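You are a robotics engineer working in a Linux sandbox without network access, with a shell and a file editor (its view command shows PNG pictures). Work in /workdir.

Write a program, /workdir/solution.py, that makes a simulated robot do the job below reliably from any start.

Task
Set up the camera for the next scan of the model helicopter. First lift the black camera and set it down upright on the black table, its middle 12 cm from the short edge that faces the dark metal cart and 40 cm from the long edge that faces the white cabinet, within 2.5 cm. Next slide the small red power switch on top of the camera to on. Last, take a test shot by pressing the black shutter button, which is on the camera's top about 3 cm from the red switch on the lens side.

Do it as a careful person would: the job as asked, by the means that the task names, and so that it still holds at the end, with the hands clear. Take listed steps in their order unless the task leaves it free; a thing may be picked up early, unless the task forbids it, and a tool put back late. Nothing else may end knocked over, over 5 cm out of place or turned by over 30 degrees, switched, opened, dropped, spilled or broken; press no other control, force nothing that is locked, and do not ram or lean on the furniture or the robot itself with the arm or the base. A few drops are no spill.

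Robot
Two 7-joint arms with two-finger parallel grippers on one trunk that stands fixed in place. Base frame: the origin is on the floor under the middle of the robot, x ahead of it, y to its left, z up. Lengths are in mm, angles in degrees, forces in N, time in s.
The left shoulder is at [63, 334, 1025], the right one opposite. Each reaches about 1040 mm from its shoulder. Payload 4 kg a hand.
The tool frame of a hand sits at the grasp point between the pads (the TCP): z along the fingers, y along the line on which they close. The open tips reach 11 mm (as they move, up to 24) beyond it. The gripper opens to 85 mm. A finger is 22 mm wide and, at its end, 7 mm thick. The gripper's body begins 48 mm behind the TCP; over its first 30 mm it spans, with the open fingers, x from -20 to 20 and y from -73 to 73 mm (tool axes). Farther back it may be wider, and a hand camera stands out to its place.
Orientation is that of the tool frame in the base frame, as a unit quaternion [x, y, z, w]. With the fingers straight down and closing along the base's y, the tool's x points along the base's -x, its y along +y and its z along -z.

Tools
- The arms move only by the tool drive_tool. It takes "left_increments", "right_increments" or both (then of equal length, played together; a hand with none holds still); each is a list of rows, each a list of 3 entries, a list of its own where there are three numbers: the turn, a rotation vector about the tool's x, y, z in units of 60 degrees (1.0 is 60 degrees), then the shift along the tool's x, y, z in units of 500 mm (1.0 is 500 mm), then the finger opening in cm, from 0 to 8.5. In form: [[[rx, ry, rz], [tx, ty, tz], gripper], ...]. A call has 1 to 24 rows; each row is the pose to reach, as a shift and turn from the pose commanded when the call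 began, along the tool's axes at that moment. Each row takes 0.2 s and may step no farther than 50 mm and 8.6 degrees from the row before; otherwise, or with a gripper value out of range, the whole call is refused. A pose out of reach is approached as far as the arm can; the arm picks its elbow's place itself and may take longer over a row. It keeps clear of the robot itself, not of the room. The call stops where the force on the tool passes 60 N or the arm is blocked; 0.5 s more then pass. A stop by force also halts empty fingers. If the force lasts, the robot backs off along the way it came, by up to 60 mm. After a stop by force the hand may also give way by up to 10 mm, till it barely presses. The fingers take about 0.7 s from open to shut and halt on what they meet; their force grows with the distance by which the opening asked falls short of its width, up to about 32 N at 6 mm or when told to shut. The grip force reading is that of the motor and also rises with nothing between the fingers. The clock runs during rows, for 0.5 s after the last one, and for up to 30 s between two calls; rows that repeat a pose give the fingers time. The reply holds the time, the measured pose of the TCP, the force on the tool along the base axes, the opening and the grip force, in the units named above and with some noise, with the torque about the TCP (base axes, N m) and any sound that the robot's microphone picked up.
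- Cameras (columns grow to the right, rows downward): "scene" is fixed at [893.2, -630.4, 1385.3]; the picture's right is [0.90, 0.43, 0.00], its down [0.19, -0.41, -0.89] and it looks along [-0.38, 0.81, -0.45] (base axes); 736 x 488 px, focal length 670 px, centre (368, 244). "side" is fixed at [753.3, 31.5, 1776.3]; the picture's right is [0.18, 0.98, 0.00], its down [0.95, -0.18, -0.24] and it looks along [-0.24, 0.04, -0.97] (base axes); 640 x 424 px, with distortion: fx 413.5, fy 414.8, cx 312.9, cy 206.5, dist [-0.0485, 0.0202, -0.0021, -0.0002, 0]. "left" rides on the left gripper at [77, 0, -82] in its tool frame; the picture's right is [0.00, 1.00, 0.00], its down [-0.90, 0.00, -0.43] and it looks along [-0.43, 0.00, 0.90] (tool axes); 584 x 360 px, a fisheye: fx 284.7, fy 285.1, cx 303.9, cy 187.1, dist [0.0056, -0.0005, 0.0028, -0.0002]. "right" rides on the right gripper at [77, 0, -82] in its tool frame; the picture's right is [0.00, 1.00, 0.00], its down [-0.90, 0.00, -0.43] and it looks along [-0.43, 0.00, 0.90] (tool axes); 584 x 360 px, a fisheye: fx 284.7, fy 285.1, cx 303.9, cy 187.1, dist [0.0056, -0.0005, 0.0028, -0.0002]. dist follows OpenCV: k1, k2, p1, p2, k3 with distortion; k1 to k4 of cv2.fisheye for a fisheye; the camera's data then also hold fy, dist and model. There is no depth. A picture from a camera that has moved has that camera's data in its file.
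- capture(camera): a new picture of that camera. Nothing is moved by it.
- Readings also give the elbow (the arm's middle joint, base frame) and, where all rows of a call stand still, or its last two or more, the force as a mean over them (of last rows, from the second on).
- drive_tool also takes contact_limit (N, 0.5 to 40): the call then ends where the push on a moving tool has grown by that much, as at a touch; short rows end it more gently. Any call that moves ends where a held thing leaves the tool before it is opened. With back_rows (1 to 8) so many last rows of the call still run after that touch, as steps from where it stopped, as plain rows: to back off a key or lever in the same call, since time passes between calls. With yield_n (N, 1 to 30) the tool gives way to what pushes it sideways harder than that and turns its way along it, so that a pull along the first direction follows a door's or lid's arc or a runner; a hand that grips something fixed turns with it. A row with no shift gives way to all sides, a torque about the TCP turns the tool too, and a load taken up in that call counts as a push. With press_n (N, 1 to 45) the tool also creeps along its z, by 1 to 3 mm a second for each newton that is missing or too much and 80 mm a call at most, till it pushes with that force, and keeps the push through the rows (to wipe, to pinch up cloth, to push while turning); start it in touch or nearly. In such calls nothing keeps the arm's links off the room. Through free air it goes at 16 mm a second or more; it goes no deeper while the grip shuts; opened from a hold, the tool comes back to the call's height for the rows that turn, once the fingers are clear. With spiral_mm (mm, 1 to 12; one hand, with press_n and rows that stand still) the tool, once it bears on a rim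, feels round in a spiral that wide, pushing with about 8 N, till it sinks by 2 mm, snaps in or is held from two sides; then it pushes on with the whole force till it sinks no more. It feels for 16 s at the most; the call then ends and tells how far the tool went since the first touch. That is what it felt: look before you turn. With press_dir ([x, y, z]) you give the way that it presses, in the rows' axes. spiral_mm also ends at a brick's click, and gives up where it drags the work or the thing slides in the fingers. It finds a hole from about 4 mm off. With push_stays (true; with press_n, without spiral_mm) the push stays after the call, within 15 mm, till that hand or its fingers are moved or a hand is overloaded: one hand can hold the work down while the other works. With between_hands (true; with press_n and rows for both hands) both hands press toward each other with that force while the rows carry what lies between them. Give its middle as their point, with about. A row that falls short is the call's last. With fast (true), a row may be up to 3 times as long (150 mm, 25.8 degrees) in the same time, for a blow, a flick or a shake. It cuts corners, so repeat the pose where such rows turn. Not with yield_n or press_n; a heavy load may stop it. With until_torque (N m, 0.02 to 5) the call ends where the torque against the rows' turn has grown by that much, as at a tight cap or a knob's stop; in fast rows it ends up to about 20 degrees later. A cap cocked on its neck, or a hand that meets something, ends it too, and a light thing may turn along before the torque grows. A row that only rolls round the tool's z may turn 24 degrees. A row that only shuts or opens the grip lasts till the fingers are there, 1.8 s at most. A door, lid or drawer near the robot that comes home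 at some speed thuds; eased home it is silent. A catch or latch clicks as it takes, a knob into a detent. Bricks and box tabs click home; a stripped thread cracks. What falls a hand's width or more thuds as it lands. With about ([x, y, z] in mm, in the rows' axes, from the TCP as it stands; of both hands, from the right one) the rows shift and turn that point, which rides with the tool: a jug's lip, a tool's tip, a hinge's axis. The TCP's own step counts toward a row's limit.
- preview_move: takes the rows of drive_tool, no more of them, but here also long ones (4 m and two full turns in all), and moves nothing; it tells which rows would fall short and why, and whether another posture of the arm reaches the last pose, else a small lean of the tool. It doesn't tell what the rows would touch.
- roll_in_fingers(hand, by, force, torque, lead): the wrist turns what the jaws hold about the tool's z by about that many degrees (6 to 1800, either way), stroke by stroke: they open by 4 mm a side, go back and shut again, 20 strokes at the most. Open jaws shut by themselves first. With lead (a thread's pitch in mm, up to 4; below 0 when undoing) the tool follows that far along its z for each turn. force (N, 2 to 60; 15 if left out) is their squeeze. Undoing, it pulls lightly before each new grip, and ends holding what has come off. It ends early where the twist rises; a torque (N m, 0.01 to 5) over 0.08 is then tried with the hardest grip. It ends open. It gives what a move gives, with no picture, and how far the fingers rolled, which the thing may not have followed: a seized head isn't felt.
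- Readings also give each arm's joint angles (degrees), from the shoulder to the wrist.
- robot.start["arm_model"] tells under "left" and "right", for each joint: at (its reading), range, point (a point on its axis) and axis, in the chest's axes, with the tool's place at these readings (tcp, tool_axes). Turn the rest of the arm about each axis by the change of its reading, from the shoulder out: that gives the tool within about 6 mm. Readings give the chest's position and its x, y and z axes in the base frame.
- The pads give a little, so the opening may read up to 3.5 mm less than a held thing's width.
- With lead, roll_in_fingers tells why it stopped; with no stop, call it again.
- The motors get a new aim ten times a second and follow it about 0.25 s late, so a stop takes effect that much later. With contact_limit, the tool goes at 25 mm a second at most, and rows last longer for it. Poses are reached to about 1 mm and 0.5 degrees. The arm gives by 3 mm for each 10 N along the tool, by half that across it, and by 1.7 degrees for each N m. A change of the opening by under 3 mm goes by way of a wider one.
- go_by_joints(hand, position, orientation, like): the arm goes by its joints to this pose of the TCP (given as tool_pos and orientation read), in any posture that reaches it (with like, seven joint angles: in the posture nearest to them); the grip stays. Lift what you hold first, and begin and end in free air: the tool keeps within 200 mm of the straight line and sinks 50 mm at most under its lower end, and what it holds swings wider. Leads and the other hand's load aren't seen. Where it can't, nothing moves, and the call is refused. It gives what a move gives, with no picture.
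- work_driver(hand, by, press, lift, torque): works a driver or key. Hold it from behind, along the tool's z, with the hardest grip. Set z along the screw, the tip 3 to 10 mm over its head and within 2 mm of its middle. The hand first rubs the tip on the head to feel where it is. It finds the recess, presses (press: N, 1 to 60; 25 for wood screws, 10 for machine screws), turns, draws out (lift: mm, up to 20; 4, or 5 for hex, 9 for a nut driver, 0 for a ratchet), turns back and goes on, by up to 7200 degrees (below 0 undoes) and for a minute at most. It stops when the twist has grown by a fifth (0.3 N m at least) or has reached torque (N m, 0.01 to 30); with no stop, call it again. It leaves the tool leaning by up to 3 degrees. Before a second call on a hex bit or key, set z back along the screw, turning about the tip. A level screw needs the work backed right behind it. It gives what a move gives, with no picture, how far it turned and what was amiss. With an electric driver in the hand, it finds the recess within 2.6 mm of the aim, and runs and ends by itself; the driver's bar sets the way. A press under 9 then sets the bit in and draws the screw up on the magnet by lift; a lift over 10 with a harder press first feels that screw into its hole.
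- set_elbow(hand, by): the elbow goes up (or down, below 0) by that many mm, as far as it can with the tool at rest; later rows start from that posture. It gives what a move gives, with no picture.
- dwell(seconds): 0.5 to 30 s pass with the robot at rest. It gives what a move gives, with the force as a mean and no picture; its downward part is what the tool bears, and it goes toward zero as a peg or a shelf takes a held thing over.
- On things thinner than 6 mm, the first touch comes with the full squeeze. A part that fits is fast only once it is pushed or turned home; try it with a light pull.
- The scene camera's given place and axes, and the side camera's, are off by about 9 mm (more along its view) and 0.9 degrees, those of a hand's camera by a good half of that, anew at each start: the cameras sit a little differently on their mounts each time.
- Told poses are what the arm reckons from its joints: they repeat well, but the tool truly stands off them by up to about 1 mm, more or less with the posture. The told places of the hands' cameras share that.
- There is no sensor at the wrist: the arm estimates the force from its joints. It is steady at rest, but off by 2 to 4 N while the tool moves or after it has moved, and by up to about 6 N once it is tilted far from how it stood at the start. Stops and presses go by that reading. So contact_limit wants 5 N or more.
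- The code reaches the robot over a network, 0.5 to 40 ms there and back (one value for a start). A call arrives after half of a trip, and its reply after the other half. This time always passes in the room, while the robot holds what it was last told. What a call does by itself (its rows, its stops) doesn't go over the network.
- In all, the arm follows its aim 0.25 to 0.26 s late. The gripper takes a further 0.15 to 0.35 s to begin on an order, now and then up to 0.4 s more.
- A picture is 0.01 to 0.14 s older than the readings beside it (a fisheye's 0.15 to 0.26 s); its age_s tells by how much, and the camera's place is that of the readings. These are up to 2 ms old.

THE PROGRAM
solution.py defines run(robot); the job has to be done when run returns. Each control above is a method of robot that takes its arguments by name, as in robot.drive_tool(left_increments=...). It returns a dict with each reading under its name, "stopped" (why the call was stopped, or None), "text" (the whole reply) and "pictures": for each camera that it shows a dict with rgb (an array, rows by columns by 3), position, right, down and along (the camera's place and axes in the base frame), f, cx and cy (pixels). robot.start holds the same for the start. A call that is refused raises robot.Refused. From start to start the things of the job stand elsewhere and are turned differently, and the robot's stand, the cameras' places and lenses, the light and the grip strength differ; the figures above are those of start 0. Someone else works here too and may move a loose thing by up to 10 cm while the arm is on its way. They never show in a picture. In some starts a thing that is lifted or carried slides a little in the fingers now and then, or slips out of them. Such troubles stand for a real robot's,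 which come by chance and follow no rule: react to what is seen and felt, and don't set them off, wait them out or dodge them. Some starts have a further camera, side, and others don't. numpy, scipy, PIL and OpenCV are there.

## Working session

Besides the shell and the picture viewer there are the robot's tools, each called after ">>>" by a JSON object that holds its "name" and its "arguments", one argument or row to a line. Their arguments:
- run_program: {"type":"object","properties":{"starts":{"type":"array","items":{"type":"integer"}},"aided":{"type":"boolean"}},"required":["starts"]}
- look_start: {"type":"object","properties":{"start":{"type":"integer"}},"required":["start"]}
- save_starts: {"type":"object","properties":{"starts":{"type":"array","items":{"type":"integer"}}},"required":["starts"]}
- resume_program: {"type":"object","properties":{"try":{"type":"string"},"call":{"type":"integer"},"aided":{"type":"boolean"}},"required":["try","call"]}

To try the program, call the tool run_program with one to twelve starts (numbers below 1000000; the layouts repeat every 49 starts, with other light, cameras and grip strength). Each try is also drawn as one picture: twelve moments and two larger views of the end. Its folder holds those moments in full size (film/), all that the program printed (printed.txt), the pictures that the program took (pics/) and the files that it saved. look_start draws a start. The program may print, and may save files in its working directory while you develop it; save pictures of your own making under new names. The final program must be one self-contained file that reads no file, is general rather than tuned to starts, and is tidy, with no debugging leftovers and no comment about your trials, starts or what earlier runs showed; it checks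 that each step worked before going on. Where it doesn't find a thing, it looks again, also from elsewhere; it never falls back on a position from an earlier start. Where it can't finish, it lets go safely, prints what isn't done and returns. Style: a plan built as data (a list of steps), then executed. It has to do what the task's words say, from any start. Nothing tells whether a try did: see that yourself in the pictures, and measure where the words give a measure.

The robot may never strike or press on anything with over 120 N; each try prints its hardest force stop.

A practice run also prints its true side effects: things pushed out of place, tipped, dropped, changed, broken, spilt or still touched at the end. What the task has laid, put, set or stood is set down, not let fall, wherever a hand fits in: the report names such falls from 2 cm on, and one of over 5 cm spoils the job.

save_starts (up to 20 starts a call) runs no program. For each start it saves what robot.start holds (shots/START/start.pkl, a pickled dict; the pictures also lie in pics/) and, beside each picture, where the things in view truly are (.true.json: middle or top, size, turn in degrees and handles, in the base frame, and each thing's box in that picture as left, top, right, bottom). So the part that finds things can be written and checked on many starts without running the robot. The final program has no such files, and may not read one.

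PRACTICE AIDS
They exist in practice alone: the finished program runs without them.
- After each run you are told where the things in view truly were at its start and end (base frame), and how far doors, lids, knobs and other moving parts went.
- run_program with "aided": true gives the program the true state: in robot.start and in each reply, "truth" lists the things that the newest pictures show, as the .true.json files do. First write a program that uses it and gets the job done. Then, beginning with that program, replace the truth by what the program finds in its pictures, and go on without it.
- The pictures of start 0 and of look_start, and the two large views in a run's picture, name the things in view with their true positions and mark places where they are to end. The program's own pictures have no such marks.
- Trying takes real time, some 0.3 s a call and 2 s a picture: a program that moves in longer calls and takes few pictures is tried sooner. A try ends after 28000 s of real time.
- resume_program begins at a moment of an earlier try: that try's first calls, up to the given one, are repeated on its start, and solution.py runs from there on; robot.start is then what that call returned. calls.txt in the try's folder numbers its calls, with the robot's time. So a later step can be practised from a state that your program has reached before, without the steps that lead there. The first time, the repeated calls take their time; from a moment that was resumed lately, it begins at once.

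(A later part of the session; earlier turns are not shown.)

```bash
cd /workdir && cat mk.sh mkd.sh && wc -l src/*.py && cat src/head.py src/a_geo.py src/b_things.py
```

```text
#!/bin/bash
cd /workdir; for f in "$@"; do cat src/$f.py; echo; echo; done > solution.py; python3 -c "import ast;ast.parse(open('solution.py').read())"
#!/bin/bash
cd /workdir; ./mk.sh head a_geo b_things c_plan d_arm e1_picture e2_table e3_things f_job y_log
  225 src/a_geo.py
   33 src/b_things.py
  184 src/c_plan.py
   63 src/d_arm.py
   85 src/e1_picture.py
  105 src/e2_table.py
  106 src/e3_things.py
  319 src/f_job.py
   12 src/head.py
   41 src/y_log.py
   38 src/z_aided.py
 1211 total
from collections import Counter
from functools import lru_cache
from itertools import cycle, islice, product
from typing import Callable, NamedTuple

import cv2
import numpy as np
from scipy.ndimage import gaussian_filter1d, map_coordinates, minimum_filter1d
from scipy.optimize import least_squares, minimize
from scipy.spatial.transform import Rotation

TABLE_HEIGHT = 750.0
# ---------------------------------------------------------------- geometry

UP = np.array([0.0, 0.0, 1.0])


def turn(axis, degrees):
    """Rotation matrix (or a stack of them) about one of the base axes."""
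    angle = np.radians(degrees)
    k = "xyz".index(axis)
    i, j = (k + 1) % 3, (k + 2) % 3
    matrix = np.zeros(np.shape(angle) + (3, 3))
    matrix[..., k, k] = 1
    matrix[..., i, i] = matrix[..., j, j] = np.cos(angle)
    matrix[..., j, i] = np.sin(angle)
    matrix[..., i, j] = -np.sin(angle)
    return matrix


def wrap(degrees):
    return (degrees + 180) % 360 - 180


def attitude(azimuth, tilt):
    """Fingers leaning from straight down toward an azimuth, the hand camera on the upper side."""
    return turn("z", azimuth) @ turn("y", -tilt) @ np.diag([1.0, -1.0, -1.0])


class Pose(NamedTuple):
    """Place and axes of the tool."""
    p: np.ndarray
    R: np.ndarray

    def shifted(self, by):
        return Pose(self.p + by, self.R)


class Spot(NamedTuple):
    """A frame that lies on the table top."""
    x: float
    y: float
    yaw: float

    @property
    def origin(self):
        return np.array([self.x, self.y, TABLE_HEIGHT])

    def point(self, local):
        return self.origin + np.asarray(local, float) @ turn("z", self.yaw).T

    def local(self, point):
        return (np.asarray(point, float) - self.origin) @ turn("z", self.yaw)

    def spot(self, x, y, yaw):
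        return Spot(*self.point([x, y, 0])[:2], self.yaw + yaw)

    def distance(self, other):
        return float(np.hypot(self.x - other.x, self.y - other.y))

    def boxes(self, extents):
        """Rows (middle, half size, yaw) for boxes given as x, y and z ranges in this frame."""
        extents = np.asarray(extents, float)
        low, high = extents[:, 0::2], extents[:, 1::2]
        return np.c_[self.point((low + high) / 2), (high - low) / 2, np.full(len(extents), self.yaw)]


def between(a, b, step, turn_step):
    """Poses on the straight way from a (left out) to b."""
    rotation = Rotation.from_matrix(a.R.T @ b.R).as_rotvec()
    count = max(np.linalg.norm(b.p - a.p) / step, np.degrees(np.linalg.norm(rotation)) / turn_step)
    shares = np.linspace(0, 1, int(np.ceil(count - 1e-6)) + 1)[1:]
    return [Pose(a.p + s * (b.p - a.p), a.R @ Rotation.from_rotvec(s * rotation).as_matrix()) for s in shares]


def along(poses, step, turn_step=15):
    """The way through the poses, filled up to the given steps."""
    return poses[:1] + [pose for a, b in zip(poses, poses[1:]) for pose in between(a, b, step, turn_step)]


def gap(centres, radii, boxes):
    """Least distance from spheres (along the last axis but one) to boxes; below 0 where they overlap."""
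    least = np.inf
    for box in boxes:
        beyond = np.abs((centres - box[:3]) @ turn("z", box[6])) - box[3:6]
        least = np.minimum(least, np.linalg.norm(np.maximum(beyond, 0), axis=-1) + np.minimum(beyond.max(-1), 0))
    return (least - radii).min(-1)


# ---------------------------------------------------------------- the right arm and its hand

SHOULDER = np.array([60.0, -330.0, 1025.0])
UPPER_ARM, FOREARM, WRIST_TO_TCP = 420.9, 314.4, 309.6
LINK_RADIUS = 50
JOINT_LOW = np.array([-168, 8, -168, 14, -168, -110, -168])
JOINT_HIGH = np.array([168, 119, 168, 139, 168, 110, 168])
JOINT_STEP = np.array([16, 16, 20, 20, 35, 20, 35])  # the most from one waypoint to the next
SHOULDER_TORQUE = 34.8  # N m; the arm sags beyond it
SWIVELS = np.arange(-40, 111, 5.0)  # elbow about the shoulder-wrist line: 0 is up, 90 out to the right


def fingertip(opening):
    """How far the tips reach beyond the TCP."""
    return np.sqrt(57.15 ** 2 - (opening / 2 - 4.9) ** 2) - 32


def hand_spheres(opening):
    """Centres (tool frame) and radii of spheres that cover gripper, hand camera and wrist."""
    half, tip = opening / 2, fingertip(opening)
    swing = np.arcsin(37.6 / 57.15) - np.arcsin((half - 4.9) / 57.15)
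    knuckle = np.array([0, 24 + 32 * np.cos(swing), -88 + 32 * np.sin(swing)])
    joint = np.array([0, half + 18, tip - 53])
    finger = [(x, half + 5, tip - z, 6) for x in (-6, 6) for z in (5, 16, 27)] + [(0, half + 9, tip - 40, 14)]
    finger += [(*(joint + s * (knuckle - joint)), 15) for s in (0, 0.33, 0.67, 1)]
    finger += [(x, half / 2 + 12, tip - 62, 12) for x in (-9, 9)]
    spheres = finger + [(x, -y, z, r) for x, y, z, r in finger]
    spheres += [(0, 0, -z, 43) for z in range(100, 311, 35)]
    spheres += [(80, 0, -97, 30), (55, 0, -120, 25)] + [(60, y, -170, 25) for y in (-25, 0, 25)]
    spheres = np.array(spheres, float)
    return spheres[:, :3], spheres[:, 3]


def hand_gaps(poses, opening, boxes):
    """The hand's clearance from the boxes at each pose."""
    centres, radii = hand_spheres(opening)
    return gap(np.array([pose.p + centres @ pose.R.T for pose in poses]), radii, boxes)


def link_gap(elbow, wrist, boxes):
    shares = np.linspace(0, 1, 6)[:, None]
    elbow, wrist = elbow[..., None, :], wrist[..., None, :]
    centres = np.concatenate([elbow + shares * (wrist - elbow), elbow + shares[1:4] * (SHOULDER - elbow)], -2)
    return gap(centres, LINK_RADIUS, boxes)


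def forward(joints):
    """Tool pose, elbow and wrist at these joint angles."""
    upper = turn("z", joints[0]) @ turn("y", joints[1])
    fore = upper @ turn("z", -joints[2]) @ turn("y", joints[3])
    tool = fore @ turn("z", -joints[4]) @ turn("y", joints[5]) @ turn("z", 180 - joints[6])
    elbow = SHOULDER + UPPER_ARM * upper[:, 2]
    wrist = elbow + FOREARM * fore[:, 2]
    return Pose(wrist + WRIST_TO_TCP * tool[:, 2], tool), elbow, wrist


def shoulder_torque(tcp, elbow, wrist, load):
    """Gravity torque (N m) on the joint that lifts the upper arm, with a load (kg) at the fingers."""
    upper = elbow - SHOULDER
    moment = (5.12 + load) * upper + (3.14 + load) * (wrist - elbow) + (1.15 + 1.04 * load) * (tcp - wrist)
    return 9.81e-3 * (moment[..., :2] * upper[..., :2]).sum(-1) / np.linalg.norm(upper[..., :2], axis=-1)


def postures(pose, load, boxes):
    """Joint angles that reach a pose, one row for each elbow swivel and wrist flip, and what each costs."""
    wrist = pose.p - WRIST_TO_TCP * pose.R[:, 2]
    span = np.linalg.norm(wrist - SHOULDER)
    line = (wrist - SHOULDER) / span
    foot = (UPPER_ARM ** 2 - FOREARM ** 2 + span ** 2) / (2 * span)
    if foot >= UPPER_ARM:
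        return np.zeros((2 * len(SWIVELS), 7)), np.full(2 * len(SWIVELS), np.inf)
    up = (UP - line * line[2]) / np.hypot(*line[:2])
    swivel = np.radians(np.tile(SWIVELS, 2))[:, None]
    flip = np.repeat([1, -1], len(SWIVELS))
    outward = np.cos(swivel) * up + np.sin(swivel) * np.cross(line, up)
    elbow = SHOULDER + foot * line + np.sqrt(UPPER_ARM ** 2 - foot ** 2) * outward

    def angles(direction, sign=1):
        return (np.degrees(np.arctan2(sign * direction[:, 1], sign * direction[:, 0])),
                sign * np.degrees(np.arctan2(np.hypot(direction[:, 0], direction[:, 1]), direction[:, 2])))

    q1, q2 = angles(elbow - SHOULDER)
    upper = turn("z", q1) @ turn("y", q2)
    q3, q4 = angles(np.einsum("kji,kj->ki", upper, wrist - elbow))
    rest = np.swapaxes(upper @ turn("z", q3) @ turn("y", q4), 1, 2) @ pose.R @ turn("z", 180)
    q5, q6 = angles(rest[:, :, 2], flip)
    q7 = np.degrees(np.arctan2(flip * rest[:, 2, 1], -flip * rest[:, 2, 0]))
    joints = np.c_[q1, q2, -q3, q4, -q5, q6, -q7]
    spare_angle = np.minimum(joints - JOINT_LOW, JOINT_HIGH - joints).min(1)
    spare_torque = SHOULDER_TORQUE - shoulder_torque(pose.p, elbow, wrist, load)
    spare_room = link_gap(elbow, wrist, boxes) - 15
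    cost = (np.exp(-spare_angle.clip(0) / 8) + 6 * np.exp(-spare_torque.clip(0)) + np.exp(-spare_room.clip(0) / 25)
            + 0.5 * np.exp(-np.abs(q6) / 10) + 0.1 * swivel[:, 0] ** 2)
    return joints, np.where((spare_angle > 0) & (spare_torque > 0) & (spare_room > 0), cost, np.inf)


def posture_path(poses, loads, boxes, joints_now):
    """The cheapest smooth run of postures through the poses: a list of (pose, joint angles), and its worst cost."""
    layers, parents, total = [], [], None
    for pose, load in zip(poses, loads):
        joints, cost = postures(pose, load, boxes)
        if layers:
            change = np.abs(joints[:, None] - layers[-1][0][None]) / JOINT_STEP
            options = np.where(change.max(2) < 1, total + 2 * (change ** 2).sum(2), np.inf)
            parents.append(options.argmin(1))
            total = options.min(1) + cost
        else:
            total = cost + np.abs(joints - joints_now).max(1) / 60
        if not np.isfinite(total).any():
            return None, np.inf
        layers.append((joints, cost))
    picks = [total.argmin()]
    for parent in reversed(parents):
        picks.insert(0, parent[picks[0]])
    return ([(pose, joints[pick]) for pose, (joints, _), pick in zip(poses, layers, picks)],
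            max(cost[pick] for (_, cost), pick in zip(layers, picks)))


def joint_line(a, b, step):
    return list(np.linspace(a, b, max(int(np.ceil(np.abs(b - a).max() / step)), 1) + 1)[1:])


def transfer(start, end, opening, boxes):
    """Joint waypoints from one posture to another that keep clear of the boxes, or None."""
    def room(line):
        poses, elbows, wrists = zip(*map(forward, line))
        return min(*hand_gaps(poses, opening, boxes), *link_gap(np.array(elbows), np.array(wrists), boxes))

    needed = min(40, room([start, end]) - 8)
    ways = [[start, end]]
    for shoulder, elbow in ((15, 0), (15, 20), (30, 0), (30, 30), (45, 20), (45, 50)):
        def raised(joints):
            return np.clip(joints - [0, shoulder, 0, elbow, 0, 0, 0], JOINT_LOW, JOINT_HIGH)
        ways += [[start, raised((start + end) / 2), end], [start, raised(start), raised(end), end]]
    for way in ways:
        if room([joints for a, b in zip(way, way[1:]) for joints in joint_line(a, b, 5)]) >= needed:
            return [joints for a, b in zip(way, way[1:]) for joints in joint_line(a, b, 45)]
    return None
# ---------------------------------------------------------------- the shapes of the things

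# The camera's frame: origin on the table under its middle, x along the lens, y to its left.
CAMERA_MASS = 0.97
CAMERA_LOW_PARTS = [
    (-63, -5, -33, 64, 0, 88),  # body
    (-67, -11, -7, 35, 88, 108),  # viewfinder hump
    (-54, -28, 41, 67, 88, 98),  # mode dial
    (-57, 6, -80, -33, 0, 83),  # battery lid
    (-5, 48, -18, 46, 18, 82),  # lens
]
CAMERA_FRONT_PARTS = [
    (48, 68, -30, 58, 6, 94),  # hood
    (66, 88, -21, 49, 94, 190),  # raised lens flap
]
CAMERA_PARTS = CAMERA_LOW_PARTS + CAMERA_FRONT_PARTS
CAMERA_SKIN = np.array([
    point for part in CAMERA_PARTS
    for point in product(*(np.linspace(low, high, int((high - low) / 25) + 2) for low, high in zip(part[::2], part[1::2])))
    if point[2] > 30])
DECK = 88.0
HUMP_X, HUMP_WIDTH = -39.0, 56.0
SHOE, SHOE_HALF = np.array([-34.0, 14.0, 111.0]), np.array([11.5, 9.5, 0.0])
SWITCH_OFF = np.array([-53.0, -22.0, 94.0])
SWITCH_TRAVEL = 10.0
BUTTON, BUTTON_RADIUS = np.array([-17.0, -21.3, 91.0]), 6.0

# The frame of the rotor blade that overhangs the table: origin under its tip, x toward the hub.
BLADE_HEIGHT = 162.0
BLADE_PARTS = [(0, 70, -17, 17, 154, 169), (70, 315, -25, 25, 151, 173)]
BLADE_OUTLINE = [0, 10, 70, 140], [5, 11, 17, 22]  # half its width, by the distance from the tip
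BLADE_LENGTH, HELICOPTER_HEIGHT = 315.0, 280.0
BOARD_HEIGHT, TRAY_HEIGHT, TRAY_RIM = 31.0, 44.0, 17.0
```

```bash
cd /workdir && cat src/c_plan.py src/d_arm.py
```

```text
# ---------------------------------------------------------------- planning the camera's moves

HOVER = 250.0  # height of the TCP over the table that clears everything in the working area
LANE = 72.0  # distance from the short edge at which the camera passes the blade
GOAL_YAWS = (-20, -27, -34, -41)  # lens directions, from the table's x, that leave the switch facing the arm
STAGING_YAW = -35
STAGING_XS = (110, 150, 190, 230)
MARGINS = (12, 3)  # the clearance wanted, and the least that will do


def filled(spots):
    """A close-set track through the spots; every second spot of it is a waypoint."""
    track = spots[:1]
    for a, b in zip(spots, spots[1:]):
        count = 2 * int(np.ceil(max(a.distance(b) / 40, abs(b.yaw - a.yaw) / 15)))
        track += [Spot(*values) for values in np.linspace(a, b, count + 1)[1:]]
    return track


class Grip(NamedTuple):
    """A pinch on front and back of the viewfinder hump, from the camera's right (side 1) or left (-1)."""
    side: int
    tilt: float

    opening, width, load, lifts = HUMP_WIDTH + 20, HUMP_WIDTH, CAMERA_MASS, (38, 18)

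    def pose(self, camera, lift=0.0):
        axes, lean = attitude(camera.yaw + 90 * self.side, self.tilt), np.sin(np.radians(self.tilt))
        tips = camera.point([HUMP_X, 8 + 8 * self.side * lean, DECK + 2 + 11 * lean + lift])
        return Pose(tips - fingertip(self.width) * axes[:, 2], axes)

    def camera(self, pose):
        """Where the camera is when it is gripped at this pose."""
        yaw = np.degrees(np.arctan2(self.side * pose.R[1, 1], self.side * pose.R[0, 1]))
        return Spot(*(pose.p - self.pose(Spot(0, 0, yaw)).p)[:2], yaw)

    def tracks(self, start, target, table):
        def at(x, y, yaw):
            return table.spot(x, y, 0)._replace(yaw=yaw)

        (x0, y0, _), (x1, _, _) = table.local(start.origin), table.local(target.origin)
        swing = wrap(target.yaw - start.yaw)
        for yaw in [start.yaw + swing] + [start.yaw + swing - np.sign(swing) * 360] * int(abs(swing) > 80):
            end = target._replace(yaw=yaw)
            for vias in ([], [end._replace(yaw=start.yaw)], [start._replace(yaw=yaw)],
                         [at(x0, LANE, start.yaw), at(x1 + (x0 - x1) / 5, LANE, yaw)],
                         [at(x1, y0, start.yaw), end._replace(yaw=start.yaw)]):
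                yield filled([start, *vias, end])


class Nudge(NamedTuple):
    """A push with shut fingers that turns the camera on the table, for where no grip can be reached."""
    tips: tuple  # where the fingertips start, a little clear of the camera, in its frame
    azimuth: float
    pivot: tuple  # what the camera turns about under this push
    sense: int

    opening, width, load, lifts = 0.0, 0.0, 0.0, (0, 0)

    def pose(self, camera, lift=0.0):
        axes = attitude(camera.yaw + self.azimuth, 50)
        return Pose(camera.point([*self.tips, 48 + lift]) - fingertip(0) * axes[:, 2], axes)

    def turned(self, camera, degrees):
        return camera.spot(*self.pivot, self.sense * degrees).spot(-self.pivot[0], -self.pivot[1], 0)

    def tracks(self, start, target, table):
        yield [self.turned(start, angle) for angle in np.arange(0, abs(target.yaw - start.yaw) + 11, 5)]


GRIPS = [Grip(side, tilt) for side in (1, -1) for tilt in (0, 15, 30, 45, 60)] + [Grip(1, 78)]
NUDGES = [
    *(Nudge((55, -52), azimuth, (-47, 5), 1) for azimuth in (140, 115)),  # the hood, from its right
    *(Nudge((55, 80), azimuth, (-47, 5), -1) for azimuth in (-140, -115)),  # the hood, from its left
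    *(Nudge((-85, 50), azimuth, (-10, -50), -1) for azimuth in (-15, 15)),  # the left end of the back
]


class Move(NamedTuple):
    """One handling of the camera. Each leg is a list of (pose, joint angles)."""
    grip: Grip
    target: Spot
    way_in: list
    carry: list
    way_out: list


def strain(pose, load, room):
    """How awkward the easiest posture for a pose is; infinite where there is none."""
    return postures(pose, load, room.all_boxes)[1].min()


def way_out(pose, camera, opening, room):
    """The roomiest reachable way from a pose at the camera up to hovering height: (clearance, poses)."""
    boxes = np.r_[room.obstacles, camera.boxes(CAMERA_FRONT_PARTS)]
    back, rise = -pose.R[:, 2], np.hypot(*pose.R[:2, 2]) * UP
    sidesteps = [np.zeros(3)] + [turn("z", heading) @ [70, 0, 0] for heading in (-90, -135, 180, -45, 0)]
    ways = []
    for first, sidestep in product((60 * back + 25 * rise, 60 * back + 5 * rise, 25 * back + 25 * rise), sidesteps):
        corners = [pose, pose.shifted(first), pose.shifted(first + sidestep)]
        corners.append(corners[-1].shifted((TABLE_HEIGHT + HOVER - corners[-1].p[2]) * UP))
        near, away = (hand_gaps(along(part, 15), opening, boxes).min() for part in (corners[:2], corners[1:]))
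        ways.append((min(near, away, 25) + min(away, 40) / 2 - 0.2 * len(ways), min(near, away), corners))
    for _, clear, corners in sorted(ways, key=lambda way: -way[0]):
        if all(np.isfinite(strain(corner, 0, room)) for corner in corners):
            return clear, along(corners, 75)
    return -np.inf, None


@lru_cache(maxsize=None)
def access(grip, camera, room):
    """How the hand gets at the camera for a grip: (clearance, way out from there, strain)."""
    effort = strain(grip.pose(camera, grip.lifts[-1]), grip.load, room)
    if np.isfinite(effort) and hand_gaps([grip.pose(camera)], grip.opening, room.obstacles)[0] >= MARGINS[-1]:
        return (*way_out(grip.pose(camera), camera, grip.opening, room), effort)
    return -np.inf, None, effort


def lift_along(grip, spots, room):
    """The way of the held camera as (spot, lift), lower where the blade is near, and its least clearance."""
    def clearances(lift):
        skin = gap(np.array([spot.point(CAMERA_SKIN + lift * UP) for spot in spots]), 3, room.obstacles)
        if skin[0] > gap(spots[0].point(CAMERA_SKIN), 3, room.obstacles) - 5:
            skin[0] = np.inf  # however tightly it stands, it may be lifted straight up
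        return np.minimum(skin, hand_gaps([grip.pose(spot, lift) for spot in spots], grip.width, room.obstacles))

    high, low = map(clearances, grip.lifts)
    raised = minimum_filter1d(high > np.minimum(low, 22) - 1, 5, mode="nearest")
    way = list(zip(spots, np.where(raised, *grip.lifts)))[::2]
    roomiest = high[::2].argmax()
    if not raised[::2].any() and high[2 * roomiest] >= MARGINS[0]:
        way[roomiest:roomiest] = [(spots[2 * roomiest], lift) for lift in grip.lifts[::-1]]
    return way, np.where(raised, high, low).min()


def plan_move(camera, choices, room, joints_now, margin):
    """The best workable move among the choices of (grip, target) that keeps the margin, or None."""
    options = []
    for grip, target in choices:
        if access(grip, camera, room)[0] < margin or access(grip, target, room)[0] < margin:
            continue
        clear_in, way_in, effort_in = access(grip, camera, room)
        clear_out, retreat, effort_out = access(grip, target, room)
        for spots in grip.tracks(camera, target, room.table):
            way, clear = lift_along(grip, spots, room)
            clear = min(clear_in, clear_out, clear)
            if clear >= margin:
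                carry = [grip.pose(*stop) for stop in way] + [grip.pose(target, grip.lifts[-1])]
                height = max(lift for _, lift in way)
                merit = min(clear, 28) + height / 2 - 3 * (effort_in + effort_out) - 0.4 * len(way)
                options.append((merit, grip, target, way_in[::-1], carry, retreat))
    best, best_merit = None, -np.inf
    for merit, grip, target, way_in, carry, retreat in sorted(options, key=lambda option: -option[0])[:80]:
        if merit < best_merit + 5:
            break
        loads = [0] * (len(way_in) - 1) + [grip.load] * (len(carry) + 2) + [0] * (len(retreat) - 1)
        legs, worst = posture_path(way_in + carry + retreat, loads, room.all_boxes, joints_now)
        if merit - 6 * worst > best_merit:
            best_merit = merit - 6 * worst
            best = Move(grip, target, legs[:len(way_in)], legs[len(way_in):-len(retreat)], legs[-len(retreat):])
    return best


def plan_next_move(camera, room, joints_now):
    """A move to the goal if there is one, else one after which the camera can be gripped better."""
    to_goal = list(product([Grip(1, 60), Grip(1, 78)], [room.goal(yaw) for yaw in GOAL_YAWS]))
    places = [room.table.spot(x, LANE, STAGING_YAW) for x in STAGING_XS]

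    def stages():
        for margin in MARGINS:
            yield margin, to_goal
            yield margin, product(GRIPS, [spot for spot in places if plan_move(spot, to_goal, room, joints_now, margin)])
            yield margin, product(GRIPS, [spot._replace(yaw=camera.yaw + swing) for spot in places
                                          for swing in (0, -45, 45) if spot.x < camera.x - 50 or spot.y < camera.y - 50])
        nudged = [(nudge, nudge.turned(camera, angle)) for nudge in NUDGES for angle in (40, 60, 80)]
        for most_strain, margin in product((3, np.inf), MARGINS):
            yield MARGINS[-1], [(nudge, spot) for nudge, spot in nudged if room.stands_on_table(spot) and any(
                access(grip, spot, room)[0] >= margin and access(grip, spot, room)[2] < most_strain for grip in GRIPS)]

    for margin, choices in stages():
        move = plan_move(camera, choices, room, joints_now, margin)
        if move:
            return move
    return None
# ---------------------------------------------------------------- driving an arm

class Arm:
    """One arm of the robot and its latest readings."""

    def __init__(self, robot, hand):
        self.robot, self.hand = robot, hand
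        self.reply = robot.start
        self.opening = 85.0

    def read(self, name):
        return np.asarray(self.reply[f"{self.hand}_{name}"], float)

    @property
    def pose(self):
        return Pose(self.read("tool_pos"), Rotation.from_quat(self.read("orientation")).as_matrix())

    @property
    def joints(self):
        return self.read("joint angles")

    @property
    def width(self):
        return float(self.read("gripper_width"))

    @property
    def clicked(self):
        return any("heard" in line and "click" in line for line in self.reply["text"].splitlines())

    def glide(self, *poses, step=40, **options):
        """Straight through the poses, in rows of the given length. Tells whether it went all the way."""
        way = along([self.pose, *poses], step, 8)[1:] or [self.pose]
        for first in range(0, len(way), 24):
            here = self.pose
            rows = [[(Rotation.from_matrix(here.R.T @ pose.R).as_rotvec(degrees=True) / 60).tolist(),
                     (here.R.T @ (pose.p - here.p) / 500).tolist(), self.opening / 10]
                    for pose in way[first:first + 24]]
            self.reply = self.robot.drive_tool(**{f"{self.hand}_increments": rows}, **options)
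            if self.reply["stopped"]:
                return False
        return True

    def set_fingers(self, opening):
        if opening != self.opening:
            self.opening = opening
            self.glide()

    def reach(self, pose, joints):
        """By the joints to a nearby pose, in the posture given. Tells whether it got there."""
        try:
            self.reply = self.robot.go_by_joints(
                hand=self.hand, position=pose.p.tolist(), like=joints.tolist(),
                orientation=Rotation.from_matrix(pose.R).as_quat().tolist())
        except self.robot.Refused:
            return False
        return not self.reply["stopped"]

    def travel(self, pose, joints, boxes):
        """Through free air to a pose anywhere, clear of the boxes. Tells whether it got there."""
        way = transfer(self.joints, joints, self.opening, boxes)
        if way is None:
            return False
        return all(self.reach(forward(via)[0], via) for via in way[:-1]) and self.reach(pose, joints)
```

```bash
cd /workdir && cat src/e1_picture.py src/e2_table.py
```

```text
# ---------------------------------------------------------------- pictures

class View(NamedTuple):
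    """Where a fisheye camera is, and its lens."""
    position: np.ndarray
    axes: np.ndarray  # rows: right, down, along
    focal: np.ndarray
    centre: np.ndarray
    distortion: np.ndarray

    def remounted(self, error):
        """The view put right by the camera's shift (mm) and turn (degrees) on its mount."""
        return self._replace(position=self.position + error[:3] @ self.axes,
                             axes=Rotation.from_rotvec(error[3:], degrees=True).as_matrix() @ self.axes)

    def stretch(self, angle):
        return np.polyval([*self.distortion[::-1], 1], angle ** 2)

    def project(self, points):
        local = (points - self.position) @ self.axes.T
        off_axis = np.hypot(local[..., 0], local[..., 1]) + 1e-9
        angle = np.arctan2(off_axis, local[..., 2])
        scale = angle * self.stretch(np.minimum(angle, 1.4)) / off_axis
        return self.centre + self.focal * local[..., :2] * scale[..., None]

    def locate(self, pixels, height):
        """Where the rays of the pixels meet the level at a height over the table."""
        flat = (pixels - self.centre) / self.focal
        radius = np.linalg.norm(flat, axis=-1, keepdims=True) + 1e-9
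        angle = radius / self.stretch(radius / self.stretch(radius))
        ray = np.concatenate([flat / radius * np.sin(angle), np.cos(angle)], -1) @ self.axes
        return self.position + ray * (TABLE_HEIGHT + height - self.position[2]) / np.minimum(ray[..., 2:], -1e-3)


class Picture:
    """A hand camera's picture as maps of brightness, redness and orangeness."""

    def __init__(self, data, arm, mount):
        self.told = View(np.asarray(data["position"], float),
                         np.array([data["right"], data["down"], data["along"]], float),
                         np.array([data["f"], data["fy"]]), np.array([data["cx"], data["cy"]]),
                         np.asarray(data["dist"], float))
        self.tool, self.opening = arm.pose, arm.width
        rgb = np.asarray(data["rgb"], np.float32) + 4
        neutral = rgb[(rgb.min(2) > 0.65 * rgb.max(2)) & (rgb.min(2) > 50) & (rgb.max(2) < 235)]
        if len(neutral) > 500:
            rgb /= np.median(neutral / neutral.mean(1, keepdims=True), axis=0)
        red, green, blue = rgb.transpose(2, 0, 1)
        self.grey = rgb.mean(2)
        self.red = (red - np.maximum(green, blue) - np.abs(green - blue)) / (red + 30)
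        orange = np.minimum(red - green, green - blue)
        board = orange[orange > 0.13 * (red + 30)]
        self.orange = np.clip(orange / (0.85 * np.median(board) if len(board) > 2000 else 50), 0, 1)
        self.put_right(mount)

    def put_right(self, mount):
        """Takes the camera's error on its mount into account, and masks the fingers out."""
        self.view = self.told.remounted(mount)
        self.hidden = np.zeros_like(self.grey)
        centres, radii = hand_spheres(self.opening)
        fingers = centres[:, 2] > -75
        centres = self.tool.p + centres[fingers] @ self.tool.R.T
        sizes = self.view.focal[0] * radii[fingers] / np.linalg.norm(centres - self.view.position, axis=1)
        for pixel, size in zip(self.view.project(centres), sizes):
            cv2.circle(self.hidden, pixel.round().astype(int).tolist(), int(size) + 1, 1, -1)
        rows, columns = np.indices(self.grey.shape)
        self.hidden[np.hypot(columns - self.view.centre[0], rows - self.view.centre[1]) > self.view.focal[0]] = 1

    def at(self, image, points):
        """A map's values where the points show; NaN outside the picture and behind the fingers."""
        pixels = self.view.project(points)
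        return np.where(sample(self.hidden, pixels) == 0, sample(image, pixels), np.nan)


def sample(image, pixels):
    return map_coordinates(image, np.moveaxis(pixels[..., ::-1], -1, 0), order=1, cval=np.nan)


def level_grid(xs, ys, height):
    return np.stack(np.broadcast_arrays(xs[:, None], ys[None], float(height)), -1)


def mean_seen(values, axis=None, least=1):
    """The mean of the values that are not NaN; fewer than the least number count for less."""
    return np.nansum(values, axis) / np.maximum(np.isfinite(values).sum(axis), least)
# ---------------------------------------------------------------- finding the table

MOUNT_SPREAD = np.array([4, 4, 6, 0.5, 0.5, 0.5])  # how far a hand camera is off its told place, mm and degrees


def edge_contrast(inner, outer):
    """Near 1 where the dark table top borders on the light floor."""
    return np.nan_to_num(np.clip(np.log(outer / inner), 0, 1))


def find_corner(picture):
    """The table's near right corner, roughly, as a frame with y along the long edge; or None."""
    step, length = 5, 70
    xs, ys = np.arange(100, 1200, step), np.arange(-600, 800, step)
    found = []
    for yaw in range(-30, 31, 2):
        frame = Spot(0, 0, yaw)
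        grey = picture.at(picture.grey, frame.point(level_grid(xs, ys, 0)))
        near = edge_contrast(grey[4:, 2:-2], grey[:-4, 2:-2])
        short = edge_contrast(grey[2:-2, 4:], grey[2:-2, :-4])
        near = cv2.blur(near, (length, 3), anchor=(0, 1), borderType=cv2.BORDER_CONSTANT)
        short = cv2.blur(short, (3, length), anchor=(1, 0), borderType=cv2.BORDER_CONSTANT)
        score = np.sqrt(np.maximum(near * short, 0))
        i, j = np.unravel_index(score.argmax(), score.shape)
        found.append((score[i, j], frame.spot(xs[i + 2], ys[j + 2], 0)))
    score, corner = max(found)
    return corner if score > 0.4 else None


def find_depth(pictures, table):
    """How far the far long edge is from the near one, roughly; or None."""
    xs, ys = np.arange(480, 1400, 4), np.arange(20, 400, 10)
    grey = np.array([picture.at(picture.grey, table.point(level_grid(xs, ys, 0))) for picture in pictures])
    score = gaussian_filter1d(edge_contrast(grey[:, :-6], grey[:, 6:]).mean(2).max(0), 2)
    return float(xs[score.argmax() + 3]) if score.max() > 0.35 else None


def outline(picture, table, depth):
    """Lines between dark and light: points, the lines' directions, the ways to the light side, and kinds.

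    Kinds 0 to 2 are the table's near, short and far edge; 3 is the rim of the finger pads' light upper faces.
    """
    x, y, z = np.eye(3)
    frame, tool = turn("z", table.yaw), picture.tool
    lines = [(table.point(start), frame @ span, frame @ light, 60, kind) for kind, (start, span, light) in enumerate(
        [(15 * y, 600 * y, -x), (15 * x, (depth - 30) * x, -y), (depth * x + 15 * y, 600 * y, x)])]
    length, width = PAD_FACE
    for out in (y, -y):
        corner = PAD_CORNER[0] * x + (picture.opening / 2 + PAD_CORNER[1]) * out + (fingertip(picture.opening) + PAD_CORNER[2]) * z
        lines += [(tool.p + tool.R @ (corner + start), tool.R @ span, tool.R @ light, count, 3)
                  for start, span, light, count in [
                      (3 * z, (length - 6) * z, out, 5), (3 * z + width * out, (length - 6) * z, -out, 5),
                      (2 * out, (width - 4) * out, z, 3), (2 * out + length * z, (width - 4) * out, -z, 3)]]
    starts, spans, lights, counts, kinds = zip(*lines)
    starts, spans, lights, kinds = (np.repeat(values, counts, axis=0) for values in (starts, spans, lights, kinds))
    shares = np.concatenate([np.linspace(0, 1, count) for count in counts])[:, None]
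    return starts + shares * spans, spans / np.linalg.norm(spans, axis=1, keepdims=True), lights, kinds


def trace_outline(picture, table, depth, reach):
    """Where the outline shows, within reach (pixels) of where it should: which points, their pixels, the normals."""
    points, directions, lights, kinds = outline(picture, table, depth)
    pixels, ahead, aside = (picture.view.project(points + shift) for shift in (0, directions, lights))
    tangents = (ahead - pixels) / np.linalg.norm(ahead - pixels, axis=1, keepdims=True)
    normals = tangents[:, ::-1] * [-1, 1]
    normals *= np.sign(((aside - pixels) * normals).sum(1, keepdims=True))
    offsets = np.arange(-reach - 4, reach + 4.1, 0.5)
    lines = pixels[:, None] + offsets[:, None] * normals[:, None]
    grey = np.mean([sample(picture.grey, lines + side * tangents[:, None]) for side in (-1.5, 0, 1.5)], 0)
    slope = np.nan_to_num(gaussian_filter1d(grey, 2, axis=1, order=1))
    rows, peaks = np.arange(len(points)), slope[:, 8:-8].argmax(1) + 8
    before, top, after = (slope[rows, peaks + k] for k in (-1, 0, 1))
    shift = offsets[peaks] + 0.25 * (before - after) / np.minimum(before - 2 * top + after, -1e-6)
    contrast = grey[rows, peaks + 7] / grey[rows, peaks - 7]
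    from_above = ((points - picture.view.position) * lights).sum(1) > 0
    in_sight = from_above & (sample(picture.hidden, lines) == 0).all(1)
    found = np.where(kinds < 3, in_sight & (contrast > 1.7), (reach < 15) & (contrast > 1.3))
    found &= top > np.maximum(before, after)
    return found, (pixels + shift[:, None] * normals)[found], normals[found], kinds[found]


def fit_table(pictures, table, depth):
    """Fits the table's frame, its depth and the camera's error on its mount to all the pictures; or None."""
    def misses(values):
        return np.concatenate([
            ((picture.told.remounted(values[4:]).project(outline(picture, Spot(*values[:3]), values[3])[0][found])
              - pixels) * normals).sum(1) for picture, (found, pixels, normals, _) in zip(pictures, traces)])

    def residuals(values, scale):
        miss = misses(values) / scale
        return np.r_[0.4 * np.sign(miss) * np.sqrt(np.log1p(miss ** 2)), values[4:] / MOUNT_SPREAD]

    values = np.r_[table, depth, np.zeros(6)]
    for reach, scale in ((20, 4), (12, 3), (6, 1.5), (3, 0.7)):
        traces = [trace_outline(picture, Spot(*values[:3]), values[3], reach) for picture in pictures]
        values = least_squares(residuals, values, args=(scale,), max_nfev=20).x
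        for picture in pictures:
            picture.put_right(values[4:])
    fitting = np.concatenate([kinds for *_, kinds in traces])[np.abs(misses(values)) < 1.2]
    DEBUG.update(misses=misses(values), traces=traces, counts=np.bincount(fitting, minlength=4))
    if np.bincount(fitting, minlength=4).min() < 20 or np.abs(values[4:] / MOUNT_SPREAD).max() > 4:
        return None
    return Spot(*values[:3]), values[3], values[4:]
PAD_CORNER, PAD_FACE = np.array([11.0, 1.55, -37.6]), np.array([34.6, 5.25])
DEBUG={}
```

```bash
cd /workdir && cat src/e3_things.py src/y_log.py
```

```text
# ---------------------------------------------------------------- finding the helicopter and the camera

def see_through(pictures, table, xs, ys, height):
    """For a level over the table, how orange the background is behind each of its points in any picture."""
    points = table.point(level_grid(xs, ys, height))
    return np.nan_to_num([picture.at(picture.orange, points) for picture in pictures]).max(0).astype(np.float32)


def find_tray(pictures, table, depth):
    """The x range and the near y of the tray with the orange board, in the table's frame; or None."""
    xs, ys = np.arange(0, depth, 4), np.arange(0, 900, 4)
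    board = (see_through(pictures, table, xs, ys, BOARD_HEIGHT) > 0.6).astype(np.uint8)
    _, _, stats, _ = cv2.connectedComponentsWithStats(cv2.morphologyEx(board, cv2.MORPH_OPEN, np.ones((5, 5))))
    if stats[1:, cv2.CC_STAT_AREA].max(initial=0) < 3000:
        return None
    j, i, _, rows, _ = stats[1 + stats[1:, cv2.CC_STAT_AREA].argmax()]
    return xs[i] - TRAY_RIM, xs[i + rows - 1] + TRAY_RIM, ys[j] - TRAY_RIM


def find_blade(pictures, table, depth):
    """The frame of the blade that points toward the short edge, seen dark against the board; or None."""
    step = 3
    xs, ys = np.arange(0, depth, step), np.arange(-50, 450, step)
    clear = see_through(pictures, table, xs, ys, BLADE_HEIGHT)
    around = level_grid(*[np.arange(-50, 51) * step] * 2, 0)
    found = []
    for direction in range(20, 161):
        lengthwise, across, _ = np.moveaxis(around @ turn("z", direction), -1, 0)
        outside = np.maximum(np.abs(across) - np.interp(lengthwise, *BLADE_OUTLINE), -lengthwise)
        weight = np.where(lengthwise < 140, 1 + 3 * (np.abs(lengthwise) < 20) * (np.abs(across) < 10), 0)
        blade, border = weight * (outside < -2), weight * (outside > 2) * (outside < 14)
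        score = cv2.filter2D(clear, -1, border / border.sum() - blade / blade.sum(), borderType=cv2.BORDER_CONSTANT)
        i, j = np.unravel_index(score.argmax(), score.shape)
        found.append((score[i, j], table.spot(xs[i], ys[j], direction)))
    score, blade = max(found)
    DEBUG.update(score=score, clear=clear)
    return blade if score > 0.6 else None


def camera_match(picture, cameras):
    """How well the bright flash shoe and the shutter's ring show for cameras given as rows (x, y, yaw)."""
    def brightness(local):
        points = np.c_[cameras[:, :2], np.full(len(cameras), TABLE_HEIGHT)][:, None]
        return picture.at(picture.grey, points + local @ turn("z", -cameras[:, 2]))

    def contrast(bright, dark):
        bright, dark = brightness(bright), brightness(dark)
        level = mean_seen(bright, 1)[:, None] + 10
        return mean_seen(np.clip((bright - dark) / level, -1, 1), 1, least=bright.shape[1] * 0.7)

    side = np.c_[np.ones(8), np.linspace(-0.9, 0.9, 8), np.zeros(8)]
    square = np.concatenate([side @ turn("z", quarter) for quarter in (0, 90, 180, 270)])
    circle = turn("z", np.arange(0, 360, 18))[:, 0]
    margin = np.array([1.3, 1.3, 0])
    return (contrast(SHOE + square * (SHOE_HALF - margin), SHOE + square * (SHOE_HALF + margin))
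            + 0.7 * contrast(BUTTON + circle * BUTTON_RADIUS, BUTTON + circle * (BUTTON_RADIUS + 3)))


def red_knobs(picture):
    """Where the red spots of the power switch's size are, taken to be at its height."""
    red = cv2.morphologyEx((picture.red > 0.25).astype(np.uint8), cv2.MORPH_CLOSE, np.ones((5, 5)))
    _, _, stats, middles = cv2.connectedComponentsWithStats(red)
    points = picture.view.locate(middles[1:], SWITCH_OFF[2])
    distances = np.linalg.norm(points - picture.view.position, axis=1)
    areas = stats[1:, cv2.CC_STAT_AREA] * (distances / picture.view.focal[0]) ** 2
    return points[(areas > 30) & (areas < 300) & (distances < 520)]


def guess_cameras(picture, knob):
    """The likeliest frames of a camera whose power switch is this red spot."""
    yaws, slides = (grid.ravel() for grid in np.meshgrid(np.arange(-180, 180, 3.0), [0, 0.5, 1]))
    switches = np.einsum("kij,kj->ki", turn("z", yaws), SWITCH_OFF + np.outer(slides, [SWITCH_TRAVEL, 0, 0]))
    guesses = np.c_[(knob - switches)[:, :2], yaws]
    match = camera_match(picture, guesses)
    return [Spot(*guesses[index]) for index in np.argsort(-match)[:3] if match[index] > 0.3]


def fit_camera(picture, guess, knob=None):
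    """Refines a guess at the camera's frame: (score, frame, how far the switch is slid if its spot is given)."""
    def placed(shift):
        return guess.spot(*SHOE[:2], 0).spot(*shift).spot(*-SHOE[:2], 0)

    def misfit(shift):
        astray = shift[2] / 2
        if knob is not None:
            slide, aside, _ = placed(shift).local(knob) - SWITCH_OFF
            astray = np.hypot(min(abs(slide), abs(slide - SWITCH_TRAVEL)), aside)
        return 0.01 * astray ** 2 - camera_match(picture, np.array([placed(shift)]))[0]

    fit = minimize(misfit, np.zeros(3), method="Nelder-Mead", options={
        "initial_simplex": [[0, 0, 0], [1.5, 0, 0], [0, 1.5, 0], [0, 0, 3]], "xatol": 0.1, "fatol": 0.01})
    camera = placed(fit.x)
    slide = None if knob is None else camera.local(knob)[0] - SWITCH_OFF[0]
    return -fit.fun, camera._replace(yaw=wrap(camera.yaw)), slide


def find_camera(picture, expected):
    """The upright camera's frame and how far its switch is slid (None if that is hidden); or None."""
    fits = [fit_camera(picture, guess, knob) for knob in red_knobs(picture) for guess in guess_cameras(picture, knob)]
    DEBUG.update(score=max([fit[0] for fit in fits], default=0))
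    if expected and not any(score > CAMERA_SCORE for score, _, _ in fits):
        fits = [fit_camera(picture, expected)]
        DEBUG.update(score=-fits[0][0])
    score, camera, slide = max(fits, key=lambda fit: fit[0], default=(0, None, None))
    return (camera, slide) if score > CAMERA_SCORE else None
CAMERA_SCORE = 0.52
np.set_printoptions(precision=1, suppress=True, linewidth=200)
_logf=open('log.txt','w')
def LOG(*a): print(*a,file=_logf,flush=True)
def _wrap(name):
    f=getattr(Arm,name)
    def g(s,*a,**k):
        r=f(s,*a,**k); P=s.pose; tgt=[x for x in a if isinstance(x,Pose)]
        ex=[l for l in s.reply['text'].split('\n') if not l.startswith(('left_','right_','chest','time')) and 'joints allow' not in l]
        LOG('t%.1f'%s.reply['time'],name,r,P.p,'err',(P.p-tgt[-1].p) if tgt else '','F',s.read('wrist_force'),'w',s.width,'g',s.read('grasp_force'),'q',s.joints.round(),('dq %.0f'%np.abs(s.joints-a[1]).max()) if name=='reach' else '',ex or '')
        return r
    setattr(Arm,name,g)
_wrap('glide'); _wrap('reach')
_pn=plan_next_move
def plan_next_move(c,room,q):
    m=_pn(c,room,q); msg=('MOVE from',room.table.local(c.origin)[:2],round(c.yaw),m and (tuple(m.grip),room.table.local(m.target.origin)[:2],round(m.target.yaw),len(m.carry),[round(p.p[2]-m.way_in[-1][0].p[2]) for p,_ in m.carry]))
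    print(*msg); LOG(*msg); return m
import json
def _campose(T):
    A=[];B=[]
    for n,uv in (('camera',(0,0)),('mode dial',(-41.2,53.9)),('shutter button',(-17.1,-21.2)),('battery lid latch',(-20.6,-75.2)),('lens flap',(75.3,14.2)),('zoom ring',(25.2,14.2))):
        if n in T: A.append(uv);B.append(T[n]['centre'][:2])
    if len(A)<3: return None
    A=np.array(A,float);B=np.array(B,float); a=A-A.mean(0);b=B-B.mean(0)
    yaw=np.degrees(np.arctan2((a[:,0]*b[:,1]-a[:,1]*b[:,0]).sum(),(a*b).sum()))
    return Spot(*(B.mean(0)-turn('z',yaw)[:2,:2]@A.mean(0)),yaw)
_looks=[]
def _picture(s):
    arm=s.arm; arm.reply=s.robot.dwell(seconds=0.5); r=s.robot.capture(camera='right'); T={t['name']:t for t in r.get('truth',[])}; c=_campose(T)
    _looks.append(dict(camera=c and list(map(float,c)),switch=T.get('camera power switch',{}).get('now'),tool=list(arm.read('tool_pos')),quat=list(arm.read('orientation')),width=arm.width,pos=list(map(float,r['pictures']['right']['position']))))
    json.dump(_looks,open('looks.json','w')); return Picture(r['pictures']['right'],arm,s.mount)
Job.picture=_picture
_sc=Job.sight_camera
def _sc2(s):
    DEBUG.clear(); r=_sc(s); c=_looks[-1]['camera']
    e=(np.r_[(Spot(*c).local(s.camera.point(BUTTON))-BUTTON)[:2],wrap(s.camera.yaw-c[2])]) if r and c else ''
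    LOG('sight',len(_looks)-1,r,s.camera and np.array(s.camera),s.switch_on,'score',round(DEBUG.get('score',0),2),'ERR',e); return r
Job.sight_camera=_sc2
_fh=Job.find_helicopter
def _fh2(s):
    r=_fh(s); LOG('SURVEY',r,np.array(s.room.table),round(s.room.depth,1),s.mount,DEBUG.get('counts'),DEBUG.get('score'),s.room.table.local(s.room.obstacles[:,:3]).ravel(),s.room.obstacles[:,6]); return r
Job.find_helicopter=_fh2
```

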